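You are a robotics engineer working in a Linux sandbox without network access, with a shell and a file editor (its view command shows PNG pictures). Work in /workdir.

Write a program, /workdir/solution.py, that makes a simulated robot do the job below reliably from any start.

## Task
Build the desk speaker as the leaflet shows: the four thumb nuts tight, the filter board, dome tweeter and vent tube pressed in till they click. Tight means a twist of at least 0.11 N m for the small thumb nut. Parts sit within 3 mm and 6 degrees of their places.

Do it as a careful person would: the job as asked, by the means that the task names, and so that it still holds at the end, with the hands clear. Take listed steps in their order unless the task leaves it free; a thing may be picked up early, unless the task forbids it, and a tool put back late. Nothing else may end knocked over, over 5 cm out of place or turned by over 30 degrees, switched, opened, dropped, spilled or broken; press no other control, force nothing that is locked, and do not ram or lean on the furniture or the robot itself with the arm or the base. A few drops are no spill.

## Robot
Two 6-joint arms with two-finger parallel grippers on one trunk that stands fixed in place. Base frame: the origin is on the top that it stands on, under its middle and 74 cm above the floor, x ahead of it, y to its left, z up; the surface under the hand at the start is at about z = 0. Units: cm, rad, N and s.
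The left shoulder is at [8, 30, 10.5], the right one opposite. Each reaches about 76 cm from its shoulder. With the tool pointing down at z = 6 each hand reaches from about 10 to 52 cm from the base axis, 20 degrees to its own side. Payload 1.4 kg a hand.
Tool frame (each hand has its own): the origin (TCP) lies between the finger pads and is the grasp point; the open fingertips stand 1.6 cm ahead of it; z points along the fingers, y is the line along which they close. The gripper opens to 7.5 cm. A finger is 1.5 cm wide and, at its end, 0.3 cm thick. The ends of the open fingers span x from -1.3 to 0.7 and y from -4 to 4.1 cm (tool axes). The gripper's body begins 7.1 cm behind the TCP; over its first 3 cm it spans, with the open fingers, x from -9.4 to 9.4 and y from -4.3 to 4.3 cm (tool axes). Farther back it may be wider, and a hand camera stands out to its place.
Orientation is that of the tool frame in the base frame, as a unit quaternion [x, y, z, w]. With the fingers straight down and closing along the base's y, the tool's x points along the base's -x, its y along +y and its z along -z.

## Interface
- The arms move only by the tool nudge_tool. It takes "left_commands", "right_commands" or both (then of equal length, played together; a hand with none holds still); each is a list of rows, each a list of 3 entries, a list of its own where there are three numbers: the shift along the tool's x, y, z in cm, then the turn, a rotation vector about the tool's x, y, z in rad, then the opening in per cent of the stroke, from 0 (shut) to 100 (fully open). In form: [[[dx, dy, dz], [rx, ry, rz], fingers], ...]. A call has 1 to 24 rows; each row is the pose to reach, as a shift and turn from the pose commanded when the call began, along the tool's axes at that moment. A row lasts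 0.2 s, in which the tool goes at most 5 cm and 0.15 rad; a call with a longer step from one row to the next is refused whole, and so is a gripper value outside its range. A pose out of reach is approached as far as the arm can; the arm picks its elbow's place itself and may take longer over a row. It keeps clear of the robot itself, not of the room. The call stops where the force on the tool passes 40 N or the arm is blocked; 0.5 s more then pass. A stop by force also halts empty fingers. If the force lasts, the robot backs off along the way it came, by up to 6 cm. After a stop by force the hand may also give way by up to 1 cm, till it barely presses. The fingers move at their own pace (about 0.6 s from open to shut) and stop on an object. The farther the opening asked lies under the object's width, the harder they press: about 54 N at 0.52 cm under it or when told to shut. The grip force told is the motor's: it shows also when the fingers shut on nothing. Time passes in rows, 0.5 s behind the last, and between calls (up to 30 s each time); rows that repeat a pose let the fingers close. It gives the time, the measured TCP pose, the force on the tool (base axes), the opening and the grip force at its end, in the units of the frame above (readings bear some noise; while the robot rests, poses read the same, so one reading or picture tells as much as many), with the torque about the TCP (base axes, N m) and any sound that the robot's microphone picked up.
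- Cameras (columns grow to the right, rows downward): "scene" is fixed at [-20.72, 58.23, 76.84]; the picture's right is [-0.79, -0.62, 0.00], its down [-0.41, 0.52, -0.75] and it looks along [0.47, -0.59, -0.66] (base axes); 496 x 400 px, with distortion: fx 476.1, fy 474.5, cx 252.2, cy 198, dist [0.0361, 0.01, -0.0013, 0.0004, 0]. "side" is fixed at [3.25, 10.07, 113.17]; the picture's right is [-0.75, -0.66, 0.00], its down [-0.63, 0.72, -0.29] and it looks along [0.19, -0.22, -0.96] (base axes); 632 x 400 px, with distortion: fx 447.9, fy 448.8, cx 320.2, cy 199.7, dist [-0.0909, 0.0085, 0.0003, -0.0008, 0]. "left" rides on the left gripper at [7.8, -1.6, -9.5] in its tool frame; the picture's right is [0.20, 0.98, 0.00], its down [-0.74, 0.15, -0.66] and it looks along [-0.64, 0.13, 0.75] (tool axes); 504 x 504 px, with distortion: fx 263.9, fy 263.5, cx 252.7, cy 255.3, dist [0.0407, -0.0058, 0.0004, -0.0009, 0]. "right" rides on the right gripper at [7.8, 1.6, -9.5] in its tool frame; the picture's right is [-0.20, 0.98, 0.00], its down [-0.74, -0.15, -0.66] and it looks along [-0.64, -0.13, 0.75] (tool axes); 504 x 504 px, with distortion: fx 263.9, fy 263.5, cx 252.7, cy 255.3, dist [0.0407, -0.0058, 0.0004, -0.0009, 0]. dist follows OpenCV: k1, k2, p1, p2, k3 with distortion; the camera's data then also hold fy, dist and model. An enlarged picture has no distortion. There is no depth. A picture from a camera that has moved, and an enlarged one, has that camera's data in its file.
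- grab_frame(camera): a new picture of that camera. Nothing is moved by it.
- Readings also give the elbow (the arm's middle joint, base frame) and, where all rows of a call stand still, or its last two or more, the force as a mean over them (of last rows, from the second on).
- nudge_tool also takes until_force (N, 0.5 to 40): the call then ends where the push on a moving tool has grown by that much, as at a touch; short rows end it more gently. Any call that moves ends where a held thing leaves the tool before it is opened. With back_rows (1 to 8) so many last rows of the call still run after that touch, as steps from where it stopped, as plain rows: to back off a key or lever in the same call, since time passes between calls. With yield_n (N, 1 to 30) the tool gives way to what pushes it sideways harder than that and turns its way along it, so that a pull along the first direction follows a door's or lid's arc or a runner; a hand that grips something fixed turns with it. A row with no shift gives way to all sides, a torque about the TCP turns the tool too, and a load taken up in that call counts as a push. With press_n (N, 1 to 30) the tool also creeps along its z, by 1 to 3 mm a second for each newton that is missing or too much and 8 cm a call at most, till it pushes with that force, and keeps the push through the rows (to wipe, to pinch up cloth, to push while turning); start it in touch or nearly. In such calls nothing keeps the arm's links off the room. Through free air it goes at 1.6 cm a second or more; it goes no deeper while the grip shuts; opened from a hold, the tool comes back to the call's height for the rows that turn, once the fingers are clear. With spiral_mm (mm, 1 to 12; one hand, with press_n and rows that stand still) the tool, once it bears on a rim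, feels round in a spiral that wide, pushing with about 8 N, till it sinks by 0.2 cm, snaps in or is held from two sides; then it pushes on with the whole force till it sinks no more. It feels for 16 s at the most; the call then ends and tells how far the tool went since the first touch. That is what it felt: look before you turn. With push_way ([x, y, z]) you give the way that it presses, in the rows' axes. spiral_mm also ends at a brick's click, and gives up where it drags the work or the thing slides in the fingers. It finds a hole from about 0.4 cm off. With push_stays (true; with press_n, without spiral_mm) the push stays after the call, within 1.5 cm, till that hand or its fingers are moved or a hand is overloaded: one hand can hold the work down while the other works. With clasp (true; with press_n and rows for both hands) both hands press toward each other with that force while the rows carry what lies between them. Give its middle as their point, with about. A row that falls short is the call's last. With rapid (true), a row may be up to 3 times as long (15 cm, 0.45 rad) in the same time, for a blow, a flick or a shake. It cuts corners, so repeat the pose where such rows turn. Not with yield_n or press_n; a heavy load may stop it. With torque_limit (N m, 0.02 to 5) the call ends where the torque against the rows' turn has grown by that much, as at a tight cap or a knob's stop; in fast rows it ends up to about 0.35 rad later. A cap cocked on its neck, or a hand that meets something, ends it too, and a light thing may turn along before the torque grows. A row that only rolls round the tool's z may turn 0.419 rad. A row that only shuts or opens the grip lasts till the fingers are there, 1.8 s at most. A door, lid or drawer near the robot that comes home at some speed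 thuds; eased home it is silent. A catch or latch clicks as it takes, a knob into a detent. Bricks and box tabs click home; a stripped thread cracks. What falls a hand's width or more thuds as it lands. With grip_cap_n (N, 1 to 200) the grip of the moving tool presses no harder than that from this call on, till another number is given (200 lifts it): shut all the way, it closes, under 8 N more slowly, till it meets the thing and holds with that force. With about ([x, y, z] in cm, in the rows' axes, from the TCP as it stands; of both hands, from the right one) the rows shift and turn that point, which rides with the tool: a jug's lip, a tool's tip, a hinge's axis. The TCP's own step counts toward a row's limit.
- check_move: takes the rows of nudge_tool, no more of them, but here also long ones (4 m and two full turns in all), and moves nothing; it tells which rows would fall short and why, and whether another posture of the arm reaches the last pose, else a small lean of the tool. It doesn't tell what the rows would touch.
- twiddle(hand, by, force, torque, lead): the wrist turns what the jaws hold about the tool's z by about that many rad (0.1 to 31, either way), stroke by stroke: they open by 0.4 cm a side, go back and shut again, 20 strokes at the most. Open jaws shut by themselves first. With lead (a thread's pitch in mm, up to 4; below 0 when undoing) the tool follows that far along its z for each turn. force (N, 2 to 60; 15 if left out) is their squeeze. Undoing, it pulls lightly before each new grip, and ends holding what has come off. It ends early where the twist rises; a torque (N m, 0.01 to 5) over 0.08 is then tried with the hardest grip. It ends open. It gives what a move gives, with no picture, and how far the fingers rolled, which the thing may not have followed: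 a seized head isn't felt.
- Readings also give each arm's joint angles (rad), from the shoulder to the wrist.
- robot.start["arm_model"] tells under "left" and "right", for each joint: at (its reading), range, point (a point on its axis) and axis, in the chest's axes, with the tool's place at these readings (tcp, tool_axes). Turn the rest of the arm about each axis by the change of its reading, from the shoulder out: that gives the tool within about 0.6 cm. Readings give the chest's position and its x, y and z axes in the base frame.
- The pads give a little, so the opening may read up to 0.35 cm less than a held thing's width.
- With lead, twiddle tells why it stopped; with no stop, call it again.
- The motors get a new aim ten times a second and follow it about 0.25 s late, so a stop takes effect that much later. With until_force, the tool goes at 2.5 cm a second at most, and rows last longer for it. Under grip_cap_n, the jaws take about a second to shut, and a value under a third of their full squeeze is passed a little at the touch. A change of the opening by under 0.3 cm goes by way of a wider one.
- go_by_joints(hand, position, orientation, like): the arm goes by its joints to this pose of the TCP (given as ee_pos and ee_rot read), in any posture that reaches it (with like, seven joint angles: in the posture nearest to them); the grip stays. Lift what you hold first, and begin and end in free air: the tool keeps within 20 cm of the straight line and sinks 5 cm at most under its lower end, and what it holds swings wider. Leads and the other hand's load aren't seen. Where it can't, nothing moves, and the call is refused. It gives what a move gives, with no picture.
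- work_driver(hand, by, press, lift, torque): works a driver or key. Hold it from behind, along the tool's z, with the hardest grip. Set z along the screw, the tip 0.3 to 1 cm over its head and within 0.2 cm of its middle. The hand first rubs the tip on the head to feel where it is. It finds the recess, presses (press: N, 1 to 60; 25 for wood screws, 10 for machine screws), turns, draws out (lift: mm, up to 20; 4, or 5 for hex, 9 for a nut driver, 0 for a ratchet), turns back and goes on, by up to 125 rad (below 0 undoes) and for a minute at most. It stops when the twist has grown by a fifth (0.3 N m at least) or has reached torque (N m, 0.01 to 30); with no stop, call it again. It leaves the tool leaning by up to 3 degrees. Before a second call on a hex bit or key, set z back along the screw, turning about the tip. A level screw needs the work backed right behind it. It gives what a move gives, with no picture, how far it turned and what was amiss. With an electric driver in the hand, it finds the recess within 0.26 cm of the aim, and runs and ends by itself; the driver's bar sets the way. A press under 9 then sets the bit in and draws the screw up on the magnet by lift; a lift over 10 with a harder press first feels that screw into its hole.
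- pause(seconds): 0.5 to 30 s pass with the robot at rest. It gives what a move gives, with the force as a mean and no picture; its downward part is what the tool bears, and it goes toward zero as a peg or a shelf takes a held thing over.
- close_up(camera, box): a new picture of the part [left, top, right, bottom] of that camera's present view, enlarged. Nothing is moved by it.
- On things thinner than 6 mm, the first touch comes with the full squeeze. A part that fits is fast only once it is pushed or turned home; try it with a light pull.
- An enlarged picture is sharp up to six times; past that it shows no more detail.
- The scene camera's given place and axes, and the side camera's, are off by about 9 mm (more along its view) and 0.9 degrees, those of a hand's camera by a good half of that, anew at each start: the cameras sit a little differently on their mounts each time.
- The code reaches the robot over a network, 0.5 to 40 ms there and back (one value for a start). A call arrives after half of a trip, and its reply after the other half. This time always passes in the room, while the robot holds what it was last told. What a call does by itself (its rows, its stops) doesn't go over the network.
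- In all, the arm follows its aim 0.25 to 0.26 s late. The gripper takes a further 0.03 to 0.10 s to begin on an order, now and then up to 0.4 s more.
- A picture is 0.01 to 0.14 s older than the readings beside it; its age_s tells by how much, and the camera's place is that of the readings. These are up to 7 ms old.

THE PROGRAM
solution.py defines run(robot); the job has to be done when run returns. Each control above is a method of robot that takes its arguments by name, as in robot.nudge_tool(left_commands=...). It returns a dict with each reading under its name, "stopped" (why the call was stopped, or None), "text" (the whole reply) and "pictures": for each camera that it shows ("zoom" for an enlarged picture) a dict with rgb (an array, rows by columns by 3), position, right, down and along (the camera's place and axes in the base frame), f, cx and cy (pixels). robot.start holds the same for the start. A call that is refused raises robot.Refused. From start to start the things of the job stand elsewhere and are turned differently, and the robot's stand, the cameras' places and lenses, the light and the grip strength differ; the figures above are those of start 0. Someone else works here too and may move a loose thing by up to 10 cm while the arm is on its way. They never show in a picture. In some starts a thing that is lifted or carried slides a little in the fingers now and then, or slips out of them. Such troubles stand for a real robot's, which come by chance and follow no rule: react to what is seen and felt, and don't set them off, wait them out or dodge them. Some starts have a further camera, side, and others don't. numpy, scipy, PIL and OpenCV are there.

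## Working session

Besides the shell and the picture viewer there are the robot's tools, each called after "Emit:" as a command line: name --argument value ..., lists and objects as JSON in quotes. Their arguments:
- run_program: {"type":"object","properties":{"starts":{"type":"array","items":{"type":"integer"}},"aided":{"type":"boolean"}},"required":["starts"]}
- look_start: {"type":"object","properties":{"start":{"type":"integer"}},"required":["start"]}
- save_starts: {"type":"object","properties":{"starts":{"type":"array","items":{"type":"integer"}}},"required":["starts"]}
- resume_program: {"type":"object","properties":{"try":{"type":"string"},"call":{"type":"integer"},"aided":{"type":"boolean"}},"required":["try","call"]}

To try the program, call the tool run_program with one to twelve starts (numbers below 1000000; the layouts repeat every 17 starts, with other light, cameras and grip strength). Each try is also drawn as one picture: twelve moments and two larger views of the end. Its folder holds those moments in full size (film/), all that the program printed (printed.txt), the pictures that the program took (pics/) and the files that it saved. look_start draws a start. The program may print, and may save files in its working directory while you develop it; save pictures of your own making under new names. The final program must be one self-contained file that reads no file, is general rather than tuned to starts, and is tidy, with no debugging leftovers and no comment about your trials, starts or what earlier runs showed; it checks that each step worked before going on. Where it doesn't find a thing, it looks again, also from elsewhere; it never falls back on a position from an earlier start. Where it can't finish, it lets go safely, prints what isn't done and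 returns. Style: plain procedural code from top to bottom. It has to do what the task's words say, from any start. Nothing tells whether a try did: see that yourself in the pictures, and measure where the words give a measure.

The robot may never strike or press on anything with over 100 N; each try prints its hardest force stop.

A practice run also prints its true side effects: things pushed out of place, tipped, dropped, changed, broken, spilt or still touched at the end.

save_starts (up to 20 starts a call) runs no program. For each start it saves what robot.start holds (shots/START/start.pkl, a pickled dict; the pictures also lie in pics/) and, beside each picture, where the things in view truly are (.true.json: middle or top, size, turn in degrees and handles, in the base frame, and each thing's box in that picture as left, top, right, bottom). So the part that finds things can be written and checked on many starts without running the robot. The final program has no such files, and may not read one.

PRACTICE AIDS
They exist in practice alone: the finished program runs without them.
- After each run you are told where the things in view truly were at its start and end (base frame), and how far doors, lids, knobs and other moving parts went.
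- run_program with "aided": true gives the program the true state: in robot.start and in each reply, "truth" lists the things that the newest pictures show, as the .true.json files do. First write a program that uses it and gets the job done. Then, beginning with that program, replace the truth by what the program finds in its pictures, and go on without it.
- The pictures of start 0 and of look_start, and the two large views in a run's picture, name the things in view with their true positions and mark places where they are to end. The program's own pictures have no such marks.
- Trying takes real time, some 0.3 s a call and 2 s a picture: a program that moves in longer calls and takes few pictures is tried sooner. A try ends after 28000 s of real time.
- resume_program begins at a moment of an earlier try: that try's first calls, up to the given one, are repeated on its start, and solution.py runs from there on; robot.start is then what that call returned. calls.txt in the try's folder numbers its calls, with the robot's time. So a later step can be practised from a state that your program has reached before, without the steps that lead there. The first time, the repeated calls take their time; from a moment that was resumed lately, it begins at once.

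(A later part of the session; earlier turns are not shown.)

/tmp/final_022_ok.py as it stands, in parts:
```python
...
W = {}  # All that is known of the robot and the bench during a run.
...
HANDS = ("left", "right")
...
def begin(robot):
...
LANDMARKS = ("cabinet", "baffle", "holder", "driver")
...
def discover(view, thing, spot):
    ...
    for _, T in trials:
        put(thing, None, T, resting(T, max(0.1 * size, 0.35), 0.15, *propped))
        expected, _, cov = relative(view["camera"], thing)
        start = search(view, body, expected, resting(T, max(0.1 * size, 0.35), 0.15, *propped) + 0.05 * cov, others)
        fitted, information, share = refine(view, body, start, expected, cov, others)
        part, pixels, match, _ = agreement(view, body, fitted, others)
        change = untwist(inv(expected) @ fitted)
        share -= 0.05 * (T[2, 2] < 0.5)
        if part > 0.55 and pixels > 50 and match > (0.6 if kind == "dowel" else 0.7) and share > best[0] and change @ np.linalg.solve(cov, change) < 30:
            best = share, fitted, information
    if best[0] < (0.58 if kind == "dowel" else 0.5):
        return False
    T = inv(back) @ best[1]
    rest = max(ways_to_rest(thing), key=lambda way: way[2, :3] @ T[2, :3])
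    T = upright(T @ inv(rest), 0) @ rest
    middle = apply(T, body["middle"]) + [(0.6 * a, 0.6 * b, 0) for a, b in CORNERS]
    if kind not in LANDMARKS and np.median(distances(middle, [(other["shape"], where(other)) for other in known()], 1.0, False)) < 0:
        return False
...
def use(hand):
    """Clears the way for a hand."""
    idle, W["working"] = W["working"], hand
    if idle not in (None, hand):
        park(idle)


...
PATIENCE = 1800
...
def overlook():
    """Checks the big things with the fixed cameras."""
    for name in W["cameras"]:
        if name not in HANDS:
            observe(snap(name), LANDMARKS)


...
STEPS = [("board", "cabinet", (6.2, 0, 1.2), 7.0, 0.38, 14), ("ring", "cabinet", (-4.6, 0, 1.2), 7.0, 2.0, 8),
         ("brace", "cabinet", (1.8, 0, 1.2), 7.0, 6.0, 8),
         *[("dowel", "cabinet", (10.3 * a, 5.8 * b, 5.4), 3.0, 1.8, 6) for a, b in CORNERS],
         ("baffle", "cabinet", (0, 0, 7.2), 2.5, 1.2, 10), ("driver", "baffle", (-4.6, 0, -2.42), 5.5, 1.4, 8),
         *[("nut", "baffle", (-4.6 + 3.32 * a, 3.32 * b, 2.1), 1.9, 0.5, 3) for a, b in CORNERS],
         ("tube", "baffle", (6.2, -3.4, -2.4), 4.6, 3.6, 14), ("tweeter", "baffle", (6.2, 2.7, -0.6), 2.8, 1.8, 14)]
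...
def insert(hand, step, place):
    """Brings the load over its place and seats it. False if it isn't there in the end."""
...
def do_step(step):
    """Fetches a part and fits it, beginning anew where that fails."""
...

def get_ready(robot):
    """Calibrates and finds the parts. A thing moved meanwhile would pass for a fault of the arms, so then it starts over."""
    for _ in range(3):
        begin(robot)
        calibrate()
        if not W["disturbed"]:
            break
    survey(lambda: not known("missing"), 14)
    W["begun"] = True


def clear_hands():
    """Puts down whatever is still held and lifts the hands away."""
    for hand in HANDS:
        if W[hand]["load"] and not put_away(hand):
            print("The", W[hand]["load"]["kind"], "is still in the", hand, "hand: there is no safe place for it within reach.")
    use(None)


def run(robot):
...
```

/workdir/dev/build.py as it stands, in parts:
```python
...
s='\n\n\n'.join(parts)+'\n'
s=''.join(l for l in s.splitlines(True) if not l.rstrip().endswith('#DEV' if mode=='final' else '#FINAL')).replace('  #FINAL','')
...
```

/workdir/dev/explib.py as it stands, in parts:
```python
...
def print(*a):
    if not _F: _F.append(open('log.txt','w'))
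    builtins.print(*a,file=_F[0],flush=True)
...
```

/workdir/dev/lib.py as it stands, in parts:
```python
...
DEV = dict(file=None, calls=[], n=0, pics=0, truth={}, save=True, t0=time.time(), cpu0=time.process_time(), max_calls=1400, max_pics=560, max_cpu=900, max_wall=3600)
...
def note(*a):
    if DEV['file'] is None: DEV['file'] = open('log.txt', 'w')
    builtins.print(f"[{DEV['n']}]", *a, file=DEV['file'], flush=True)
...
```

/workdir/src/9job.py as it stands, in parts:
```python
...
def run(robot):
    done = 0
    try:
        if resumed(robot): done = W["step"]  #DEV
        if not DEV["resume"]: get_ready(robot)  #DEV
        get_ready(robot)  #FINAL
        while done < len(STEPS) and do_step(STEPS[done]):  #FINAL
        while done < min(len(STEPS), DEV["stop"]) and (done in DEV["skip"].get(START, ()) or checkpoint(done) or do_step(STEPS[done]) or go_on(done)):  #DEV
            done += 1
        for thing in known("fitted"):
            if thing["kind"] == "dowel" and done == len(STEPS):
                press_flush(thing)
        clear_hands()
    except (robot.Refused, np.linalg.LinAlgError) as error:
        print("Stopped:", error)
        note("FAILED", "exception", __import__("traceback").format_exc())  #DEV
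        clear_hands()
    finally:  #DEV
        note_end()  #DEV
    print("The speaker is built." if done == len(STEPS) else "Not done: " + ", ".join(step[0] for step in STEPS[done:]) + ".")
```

```bash
cd /workdir; python3 dev/build.py lib; cp dev/lib.py /tmp/lib_old.py
python3 - <<'E'
p='/workdir/src/5see.py'; s=open(p).read()
a='''        if part > 0.55 and pixels > 50 and match > (0.6 if kind == "dowel" else 0.7) and share > best[0] and change @ np.linalg.solve(cov, change) < 30:
'''
b='''        shown = pixels > 50 and part > (0.4 if kind in LANDMARKS and share > 0.7 else 0.55)
        if shown and match > (0.6 if kind == "dowel" else 0.7) and share > best[0] and change @ np.linalg.solve(cov, change) < 30:
'''
assert s.count(a)==1; open(p,'w').write(s.replace(a,b))
p='/workdir/src/9job.py'; s=open(p).read()
a='''def clear_hands():
'''
b='''def start_over(robot):
    """Tries the first step once more after a new survey, since the cabinet may have been mistaken."""
    if W["time"] > PATIENCE / 3 or any(W[hand]["load"] for hand in HANDS):
        return False
    use(None)
    get_ready(robot)
    return do_step(STEPS[0])


def clear_hands():
'''
assert s.count(a)==1; s=s.replace(a,b)
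a='''        while done < len(STEPS) and do_step(STEPS[done]):  #FINAL
'''
b='''        while done < len(STEPS) and (do_step(STEPS[done]) or done == 0 and start_over(robot)):  #FINAL
'''
assert s.count(a)==1; open(p,'w').write(s.replace(a,b))
E
python3 dev/build.py lib; cp dev/lib.py /tmp/lib_new.py; python3 dev/build.py final; diff /tmp/final_022_ok.py solution.py; python3 /tmp/flake.py
cat > /tmp/r.py <<'E'
import sys,json,pickle,importlib,os
import numpy as np
from PIL import Image
sys.path.insert(0,'/tmp'); os.makedirs('/tmp/w'+sys.argv[1],exist_ok=True); os.chdir('/tmp/w'+sys.argv[1])
lib=importlib.import_module(sys.argv[1]); lib.DEV['save']=False
D='/workdir/runs/022_start230/pics/'
calls=pickle.load(open('/workdir/runs/023_start230/calls.pkl','rb'))
def pic(n,meta):
    return dict(meta,rgb=np.array(Image.open(D+n+'.png').convert('RGB')))
class R:
    class Refused(Exception): pass
    def pause(s,**k): return dict(calls[0][2])
    def grab_frame(s,camera):
        c=calls[1 if camera=='scene' else 2][2]
        return dict(c,pictures={camera:pic('002_scene' if camera=='scene' else '003_side',c['pictures'][camera])})
r=R(); meta={n:next(c[2]['pictures'][n] for c in calls if n in c[2]['pictures']) for n in('scene','side','left','right')}
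r.start=dict(calls[0][2],pictures={n:pic('000_'+n,meta[n]) for n in meta})
lib.begin(r); lib.overlook()
print(sys.argv[1]); os.system('grep "FOUND\\|side cabinet" log.txt | cut -c1-110')
E
python3 /tmp/r.py lib_old > /tmp/o1 2>&1 & python3 /tmp/r.py lib_new > /tmp/o2 2>&1; wait; cat /tmp/o1 /tmp/o2
cat > /tmp/t19.py <<'E'
exec(open('/tmp/t18.py').read().replace("lib.run(W['robot'])",""))
n=[0]; real=lib.do_step
def ds(step):
    n[0]+=1
    if n[0]==1: return False
    return True
lib.do_step=ds; lib.get_ready=lambda r:print('get_ready'); lib.run(W['robot']); print(n)
E
timeout 60 python3 /tmp/t19.py; sed -n '/^def use/,/^def /p' solution.py
```

```text
792c792,793
<         if part > 0.55 and pixels > 50 and match > (0.6 if kind == "dowel" else 0.7) and share > best[0] and change @ np.linalg.solve(cov, change) < 30:
---
>         shown = pixels > 50 and part > (0.4 if kind in LANDMARKS and share > 0.7 else 0.55)
>         if shown and match > (0.6 if kind == "dowel" else 0.7) and share > best[0] and change @ np.linalg.solve(cov, change) < 30:
2219a2221,2229
> def start_over(robot):
>     """Tries the first step once more after a new survey, since the cabinet may have been mistaken."""
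>     if W["time"] > PATIENCE / 3 or any(W[hand]["load"] for hand in HANDS):
>         return False
>     use(None)
>     get_ready(robot)
>     return do_step(STEPS[0])
> 
> 
2232c2242
<         while done < len(STEPS) and do_step(STEPS[done]):
---
>         while done < len(STEPS) and (do_step(STEPS[done]) or done == 0 and start_over(robot)):
unused top: ['run']
[] 151
[2] FOUND holder [16.42 -2.53  0.  ] yaw -135 
[3] try side cabinet [18.86 19.89] share 0.72 part 0.50 px 3570 match 1.00
[3] try side cabinet [18.86 19.89] share 0.86 part 0.50 px 3574 match 1.00
[3] try side cabinet [25.03 20.91] share 0.53 part 0.59 px 4359 match 0.82
[3] FOUND cabinet [25.15 19.41  0.  ] yaw 142 err [ 6.15 -0.99  0.  ] tilt 0
[3] FOUND baffle [66.99 21.11  0.8 ] yaw -33 err [-0.1  -1.65 -0.4 ] tilt 0
[3] FOUND driver [34.73 33.49  0.  ] yaw 0 err [-0.17 -1.41 -0.14] tilt 0
lib_old
[2] FOUND holder [16.42 -2.53  0.  ] yaw -135 
[3] try side cabinet [18.86 19.89] share 0.72 part 0.50 px 3570 match 1.00
[3] try side cabinet [18.86 19.89] share 0.86 part 0.50 px 3574 match 1.00
[3] try side cabinet [25.03 20.91] share 0.53 part 0.59 px 4359 match 0.82
[3] FOUND cabinet [19.12 19.44  0.  ] yaw -128 err [ 0.12 -0.96  0.  ] tilt 0
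[3] FOUND baffle [67.34 21.94  0.79] yaw -33 err [ 0.25 -0.83 -0.41] tilt 0
[3] FOUND driver [35.02 34.26  0.  ] yaw 0 err [ 0.12 -0.64 -0.14] tilt 0
lib_new
/tmp/fin/lib.py
get_ready
get_ready
The speaker is built.
[16]
def use(hand):
    """Clears the way for a hand."""
    idle, W["working"] = W["working"], hand
    if idle not in (None, hand):
        park(idle)


# ---------------------------------------------------------------- getting to know the arms and the bench

# The seconds after which the job is given up.
PATIENCE = 1800
# Reach, height, tilt and roll of the tool when its camera scans the bench.
LOOKOUTS = [(30, 22, 0.4, 0), (24, 15, 0.05, 0), (36, 24, 0.5, 0), (46, 21, 0.55, 0), (17, 14, 0, 0)]
LOOKOUTS += [(reach, height, tilt, k * roll) for k in SIDES for reach, height, tilt, roll in
             ((30, 15, 0.08, 1.9), (40, 18, 0.25, 1.3), (32, 20, 0.3, 0.9), (46, 14, 0.3, 1.6), (50, 18, 0.5, 1.5), (58, 14, 0.7, 1.5))]


def unhidden(eye, points, bodies):
```

```bash
cd /workdir; cp solution.py /tmp/final_024.py; grep -c "DEV\|note(" solution.py
```

```text
0
```

Emit:
run_program --starts '[247,243,246,248,252]'

```text
start 247: the program ran to its end; ended at 1154 s after 832 calls; force stops 0; side effects: none; picture: runs/024_start247/film.png
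truly, at the start (base frame, cm): desk speaker cabinet middle [19.0, 20.4, 3.6], turned -128.0 degrees; damping ring middle [2.4, -16.1, 1.1], turned -146.0 degrees; window brace middle [17.3, -3.9, 3.6], turned -135.0 degrees; walnut dowel middle [15.2, -14.9, 1.5], turned -114.0 degrees; walnut dowel middle [6.5, -3.4, 1.5], turned 27.0 degrees; walnut dowel middle [29.1, -5.7, 1.5], turned -28.0 degrees; front baffle middle [67.1, 22.8, 2.5], turned -34.0 degrees; bass driver middle [34.9, 34.9, 3.5], turned 32.0 degrees; filter board middle [34.2, 11.1, 1.3], turned -48.0 degrees; small thumb nut middle [35.3, -7.3, 0.7], turned 30.0 degrees; small thumb nut middle [19.5, -21.7, 0.7], turned -50.0 degrees; small thumb nut middle [28.0, -15.3, 0.7], turned -78.0 degrees; small thumb nut middle [18.0, -26.0, 0.7], turned -176.0 degrees; dome tweeter middle [58.7, 39.8, 1.4], turned 147.0 degrees; bass vent tube middle [42.5, -0.1, 2.3], turned -144.0 degrees; leaflet middle [52.1, -11.0, 13.3], turned -137.0 degrees
truly, at the end (base frame, cm): desk speaker cabinet middle [18.9, 20.4, 3.6], turned -128.0 degrees; walnut dowel middle [17.0, 8.7, 6.9], turned -117.0 degrees; walnut dowel middle [8.0, 15.9, 6.9], turned -5.0 degrees; front baffle middle [19.0, 20.4, 8.5], turned -129.0 degrees; bass driver middle [21.8, 23.9, 7.9], turned -39.0 degrees; filter board middle [15.1, 15.5, 2.5], turned -129.0 degrees; small thumb nut middle [21.3, 28.6, 9.5], turned 31.0 degrees; small thumb nut middle [17.2, 23.4, 9.5], turned -23.0 degrees; small thumb nut middle [26.5, 24.5, 9.5], turned -80.0 degrees; small thumb nut middle [22.3, 19.3, 9.5], turned -161.0 degrees; dome tweeter middle [17.2, 13.8, 8.0], turned 93.0 degrees; bass vent tube middle [12.4, 17.7, 7.1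], turned -122.0 degrees; leaflet middle [52.1, -11.0, 13.3], turned -137.0 degrees
The speaker is built.

start 243: the program ran to its end; ended at 1121 s after 580 calls; force stops 0; side effects: none; picture: runs/024_start243/film.png
truly, at the start (base frame, cm): desk speaker cabinet middle [24.6, 1.9, 3.6], turned -82.0 degrees; damping ring middle [47.9, -5.8, 1.1], turned 54.0 degrees; window brace middle [35.0, -15.5, 3.6], turned -90.0 degrees; walnut dowel middle [41.3, -37.1, 1.5], turned -48.0 degrees; walnut dowel middle [52.6, -19.3, 1.5], turned -139.0 degrees; walnut dowel middle [20.9, -28.3, 1.5], turned 52.0 degrees; walnut dowel middle [49.3, -44.0, 1.5], turned -19.0 degrees; front baffle middle [48.0, 33.7, 2.5], turned -90.0 degrees; bass driver middle [21.0, 30.3, 3.5], turned 113.0 degrees; filter board middle [40.5, 10.3, 1.3], turned -25.0 degrees; small thumb nut middle [46.4, -22.8, 0.7], turned -124.0 degrees; small thumb nut middle [42.3, -29.4, 0.7], turned -22.0 degrees; small thumb nut middle [59.4, -25.7, 0.7], turned -86.0 degrees; small thumb nut middle [25.9, -37.7, 0.7], turned 57.0 degrees; dome tweeter middle [24.4, 44.1, 1.4], turned -87.0 degrees; bass vent tube middle [49.7, -30.3, 2.3], turned 25.0 degrees
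truly, at the end (base frame, cm): desk speaker cabinet middle [24.6, 1.9, 3.6], turned -82.0 degrees; window brace middle [24.9, 0.1, 4.2], turned -82.0 degrees; walnut dowel middle [28.9, 12.9, 6.9], turned -93.0 degrees; walnut dowel middle [31.8, -7.5, 6.9], turned 42.0 degrees; front baffle middle [24.6, 1.9, 8.5], turned -82.0 degrees; bass driver middle [24.0, 6.4, 7.9], turned 7.0 degrees; small thumb nut middle [20.2, 9.2, 9.5], turned -122.0 degrees; small thumb nut middle [26.8, 10.2, 9.5], turned 2.0 degrees; small thumb nut middle [27.7, 3.6, 9.5], turned -79.0 degrees; small thumb nut middle [21.2, 2.7, 9.5], turned 85.0 degrees; dome tweeter middle [28.2, -3.9, 8.0], turned 162.0 degrees; bass vent tube middle [22.1, -4.7, 7.1], turned 79.0 degrees
The speaker is built.

start 246: the program ran to its end; ended at 1073 s after 569 calls; force stops 0; side effects: none; picture: runs/024_start246/film.png
truly, at the start (base frame, cm): desk speaker cabinet middle [33.5, 24.0, 3.6], turned -90.0 degrees; damping ring middle [49.2, -1.0, 1.1], turned -13.0 degrees; window brace middle [35.0, 4.5, 3.6], turned -90.0 degrees; walnut dowel middle [17.4, 16.6, 1.5], turned -9.0 degrees; walnut dowel middle [22.0, 20.5, 1.5], turned 79.0 degrees; walnut dowel middle [27.6, -16.0, 1.5], turned 100.0 degrees; walnut dowel middle [18.7, 11.6, 1.5], turned -94.0 degrees; front baffle middle [49.9, 61.8, 2.5], turned 63.0 degrees; bass driver middle [15.0, 43.9, 3.5], turned 90.0 degrees; filter board middle [50.4, -17.3, 1.3], turned -113.0 degrees; small thumb nut middle [47.1, -11.7, 0.7], turned -93.0 degrees; small thumb nut middle [24.1, -6.9, 0.7], turned -39.0 degrees; small thumb nut middle [23.7, 7.9, 0.7], turned 139.0 degrees; small thumb nut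 middle [27.1, -22.6, 0.7], turned 116.0 degrees; dome tweeter middle [48.4, 23.7, 1.4], turned 134.0 degrees; bass vent tube middle [49.2, 37.2, 2.3], turned -36.0 degrees
truly, at the end (base frame, cm): desk speaker cabinet middle [33.5, 24.0, 3.6], turned -90.0 degrees; walnut dowel middle [39.3, 34.3, 6.9], turned 33.0 degrees; walnut dowel middle [39.3, 13.7, 6.9], turned 123.0 degrees; front baffle middle [33.5, 24.0, 8.5], turned -90.0 degrees; bass driver middle [33.5, 28.6, 7.9], turned 0.0 degrees; filter board middle [33.5, 17.8, 2.5], turned -90.0 degrees; small thumb nut middle [30.2, 25.3, 9.5], turned -113.0 degrees; small thumb nut middle [36.9, 31.9, 9.5], turned -33.0 degrees; small thumb nut middle [30.2, 31.9, 9.5], turned 137.0 degrees; small thumb nut middle [36.8, 25.2, 9.5], turned 127.0 degrees; dome tweeter middle [36.1, 17.8, 8.0], turned 118.0 degrees; bass vent tube middle [30.0, 17.8, 7.1], turned -81.0 degrees
The speaker is built.

start 248: the program ran to its end; ended at 459 s after 268 calls; force stops 0; side effects: none; picture: runs/024_start248/film.png
truly, at the start (base frame, cm): desk speaker cabinet middle [34.2, 14.1, 3.6], turned 1.0 degrees; damping ring middle [48.1, -3.4, 1.1], turned -157.0 degrees; window brace middle [35.0, 4.5, 3.6], turned -90.0 degrees; walnut dowel middle [18.5, 9.4, 1.5], turned -111.0 degrees; walnut dowel middle [50.1, 2.1, 1.5], turned 85.0 degrees; walnut dowel middle [32.4, 27.1, 1.5], turned -14.0 degrees; front baffle middle [50.7, 59.4, 2.5], turned -78.0 degrees; bass driver middle [28.9, 46.8, 3.5], turned 129.0 degrees; filter board middle [45.6, -20.4, 1.3], turned -121.0 degrees; small thumb nut middle [37.1, -14.8, 0.7], turned 115.0 degrees; small thumb nut middle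 [54.3, -11.9, 0.7], turned -126.0 degrees; small thumb nut middle [24.4, -7.9, 0.7], turned 85.0 degrees; small thumb nut middle [14.5, 17.1, 0.7], turned -107.0 degrees; dome tweeter middle [44.6, 27.7, 1.4], turned -145.0 degrees; bass vent tube middle [27.9, 26.9, 2.3], turned 78.0 degrees; leaflet middle [65.5, 21.3, 13.3], turned -93.0 degrees
truly, at the end (base frame, cm): desk speaker cabinet middle [34.2, 14.1, 3.6], turned 1.0 degrees; damping ring middle [29.6, 14.0, 2.3], turned -143.0 degrees; window brace middle [36.0, 14.1, 4.2], turned -179.0 degrees; walnut dowel middle [24.0, 8.2, 6.9], turned -81.0 degrees; walnut dowel middle [44.6, 8.4, 6.9], turned 87.0 degrees; walnut dowel middle [23.9, 19.8, 6.9], turned -44.0 degrees; front baffle middle [50.7, 59.4, 2.5], turned -78.0 degrees; bass driver middle [28.9, 46.8, 3.5], turned 129.0 degrees; filter board middle [40.4, 14.2, 2.5], turned 1.0 degrees; small thumb nut middle [37.1, -14.8, 0.7], turned 115.0 degrees; small thumb nut middle [54.3, -11.9, 0.7], turned -126.0 degrees; small thumb nut middle [24.4, -7.9, 0.7], turned 85.0 degrees; small thumb nut middle [14.5, 17.1, 0.7], turned -107.0 degrees; dome tweeter middle [44.6, 27.7, 1.4], turned -145.0 degrees; bass vent tube middle [27.9, 26.9, 2.3], turned 78.0 degrees
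Not done: dowel, baffle, driver, nut, nut, nut, nut, tube, tweeter.

start 252: the program ran to its end; ended at 1141 s after 685 calls; force stops 0; side effects: none; picture: runs/024_start252/film.png
truly, at the start (base frame, cm): desk speaker cabinet middle [31.1, 26.1, 3.6], turned 5.0 degrees; damping ring middle [32.7, 12.6, 1.1], turned -145.0 degrees; window brace middle [35.0, 4.5, 3.6], turned -90.0 degrees; walnut dowel middle [58.2, -18.0, 1.5], turned 103.0 degrees; walnut dowel middle [41.0, 13.3, 1.5], turned 176.0 degrees; walnut dowel middle [33.2, -19.6, 1.5], turned 119.0 degrees; walnut dowel middle [22.6, 11.9, 1.5], turned -18.0 degrees; front baffle middle [40.8, 66.2, 2.2], turned -88.0 degrees; bass driver middle [39.1, 45.9, 3.5], turned -75.0 degrees; filter board middle [46.4, 11.3, 1.3], turned 71.0 degrees; small thumb nut middle [57.6, -0.9, 0.7], turned 139.0 degrees; small thumb nut middle [15.8, 20.0, 0.7], turned 86.0 degrees; small thumb nut middle [36.1, -9.5, 0.7], turned -108.0 degrees; small thumb nut middle [23.8, 8.5, 0.7], turned 68.0 degrees; dome tweeter middle [14.8, 48.3, 1.4], turned -125.0 degrees; bass vent tube middle [47.7, 19.8, 2.3], turned 69.0 degrees
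truly, at the end (base frame, cm): desk speaker cabinet middle [31.1, 26.1, 3.6], turned 5.0 degrees; walnut dowel middle [40.8, 32.7, 6.9], turned -119.0 degrees; walnut dowel middle [41.8, 21.2, 6.9], turned 174.0 degrees; front baffle middle [31.1, 26.1, 8.5], turned 5.0 degrees; bass driver middle [26.5, 25.7, 7.9], turned -86.0 degrees; small thumb nut middle [29.6, 29.3, 9.5], turned 154.0 degrees; small thumb nut middle [23.5, 22.2, 9.5], turned 97.0 degrees; small thumb nut middle [30.1, 22.7, 9.5], turned -102.0 degrees; small thumb nut middle [22.9, 28.8, 9.5], turned 73.0 degrees; dome tweeter middle [37.1, 29.3, 8.0], turned 164.0 degrees; bass vent tube middle [37.6, 23.2, 7.1], turned 59.0 degrees
The speaker is built.
```

View /workdir/runs/024_start248/film.png

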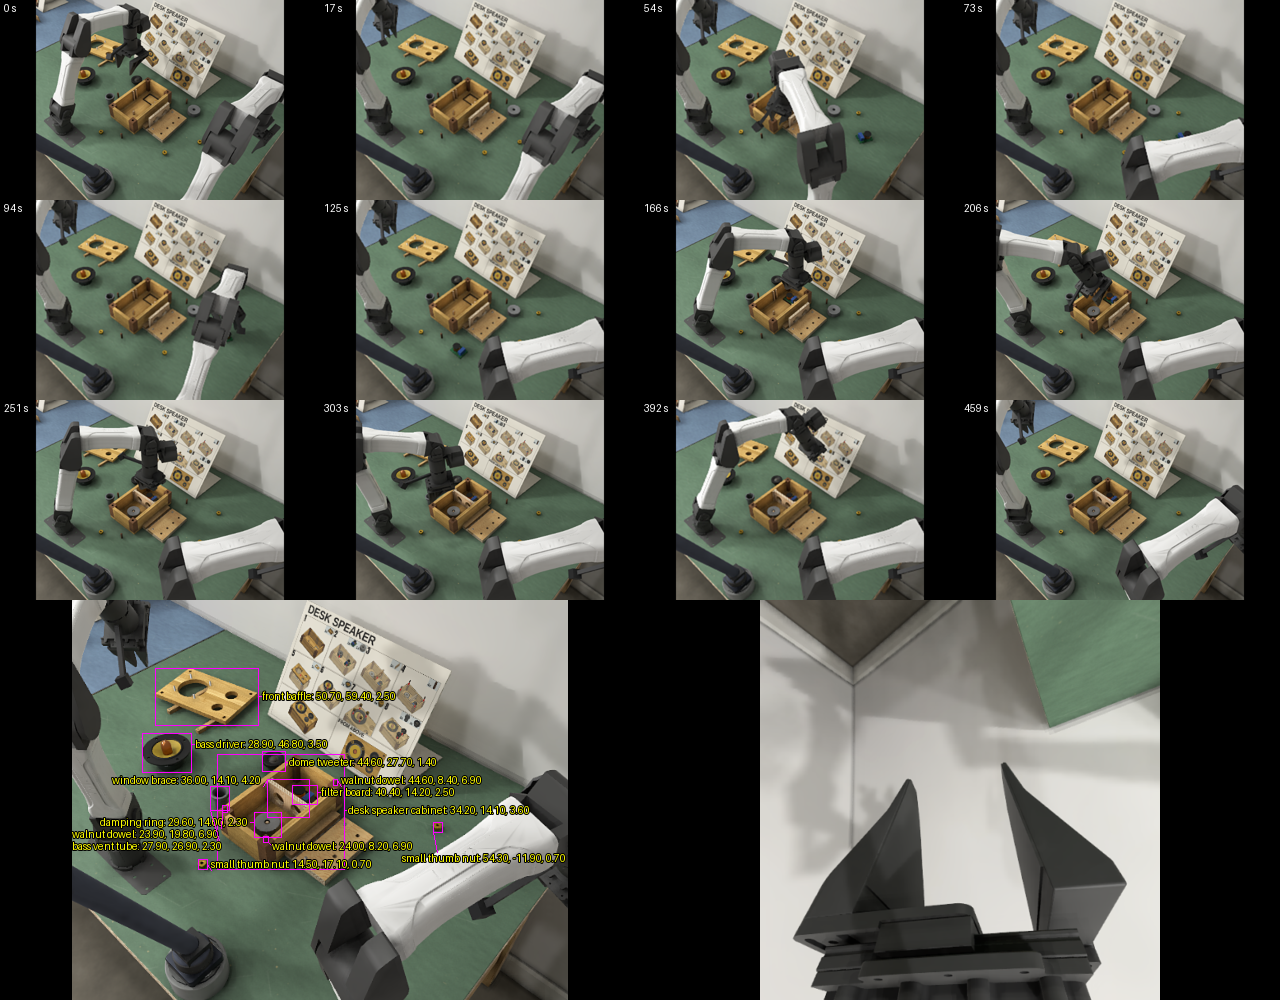

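Emit:
run_program --starts '[254]'

```text
start 254: the program ran to its end; ended at 1056 s after 613 calls; force stops 0; side effects: none; picture: runs/025_start254/film.png
truly, at the start (base frame, cm): desk speaker cabinet middle [25.3, 22.2, 3.6], turned -143.0 degrees; damping ring middle [43.9, -21.6, 1.1], turned -154.0 degrees; window brace middle [35.0, 4.5, 3.6], turned -90.0 degrees; walnut dowel middle [48.0, 13.2, 1.5], turned 17.0 degrees; walnut dowel middle [49.1, -3.4, 1.5], turned 87.0 degrees; walnut dowel middle [52.3, -11.0, 1.5], turned -98.0 degrees; walnut dowel middle [44.0, 11.1, 1.5], turned 10.0 degrees; front baffle middle [48.0, 53.7, 2.5], turned -90.0 degrees; bass driver middle [25.0, 43.7, 3.5], turned -95.0 degrees; filter board middle [49.9, 21.3, 1.3], turned 161.0 degrees; small thumb nut middle [32.8, -21.0, 0.7], turned -75.0 degrees; small thumb nut middle [37.2, -9.1, 0.7], turned 10.0 degrees; small thumb nut middle [41.3, 14.1, 0.7], turned 86.0 degrees; small thumb nut middle [55.0, -0.2, 0.7], turned 78.0 degrees; dome tweeter middle [31.5, 56.1, 1.4], turned -175.0 degrees; bass vent tube middle [60.5, -5.0, 2.3], turned -12.0 degrees
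truly, at the end (base frame, cm): desk speaker cabinet middle [25.3, 22.2, 3.6], turned -143.0 degrees; walnut dowel middle [20.5, 11.4, 6.9], turned -65.0 degrees; front baffle middle [25.3, 22.1, 8.5], turned -144.0 degrees; bass driver middle [29.0, 24.8, 7.9], turned -144.0 degrees; filter board middle [20.3, 18.5, 2.5], turned -144.0 degrees; small thumb nut middle [28.3, 20.2, 9.5], turned -91.0 degrees; small thumb nut middle [24.4, 25.6, 9.5], turned -4.0 degrees; small thumb nut middle [29.7, 29.5, 9.5], turned 50.0 degrees; small thumb nut middle [33.7, 24.2, 9.5], turned 51.0 degrees; dome tweeter middle [21.9, 16.3, 8.0], turned 102.0 degrees; bass vent tube middle [18.3, 21.2, 7.1], turned 36.0 degrees
The speaker is built.
```

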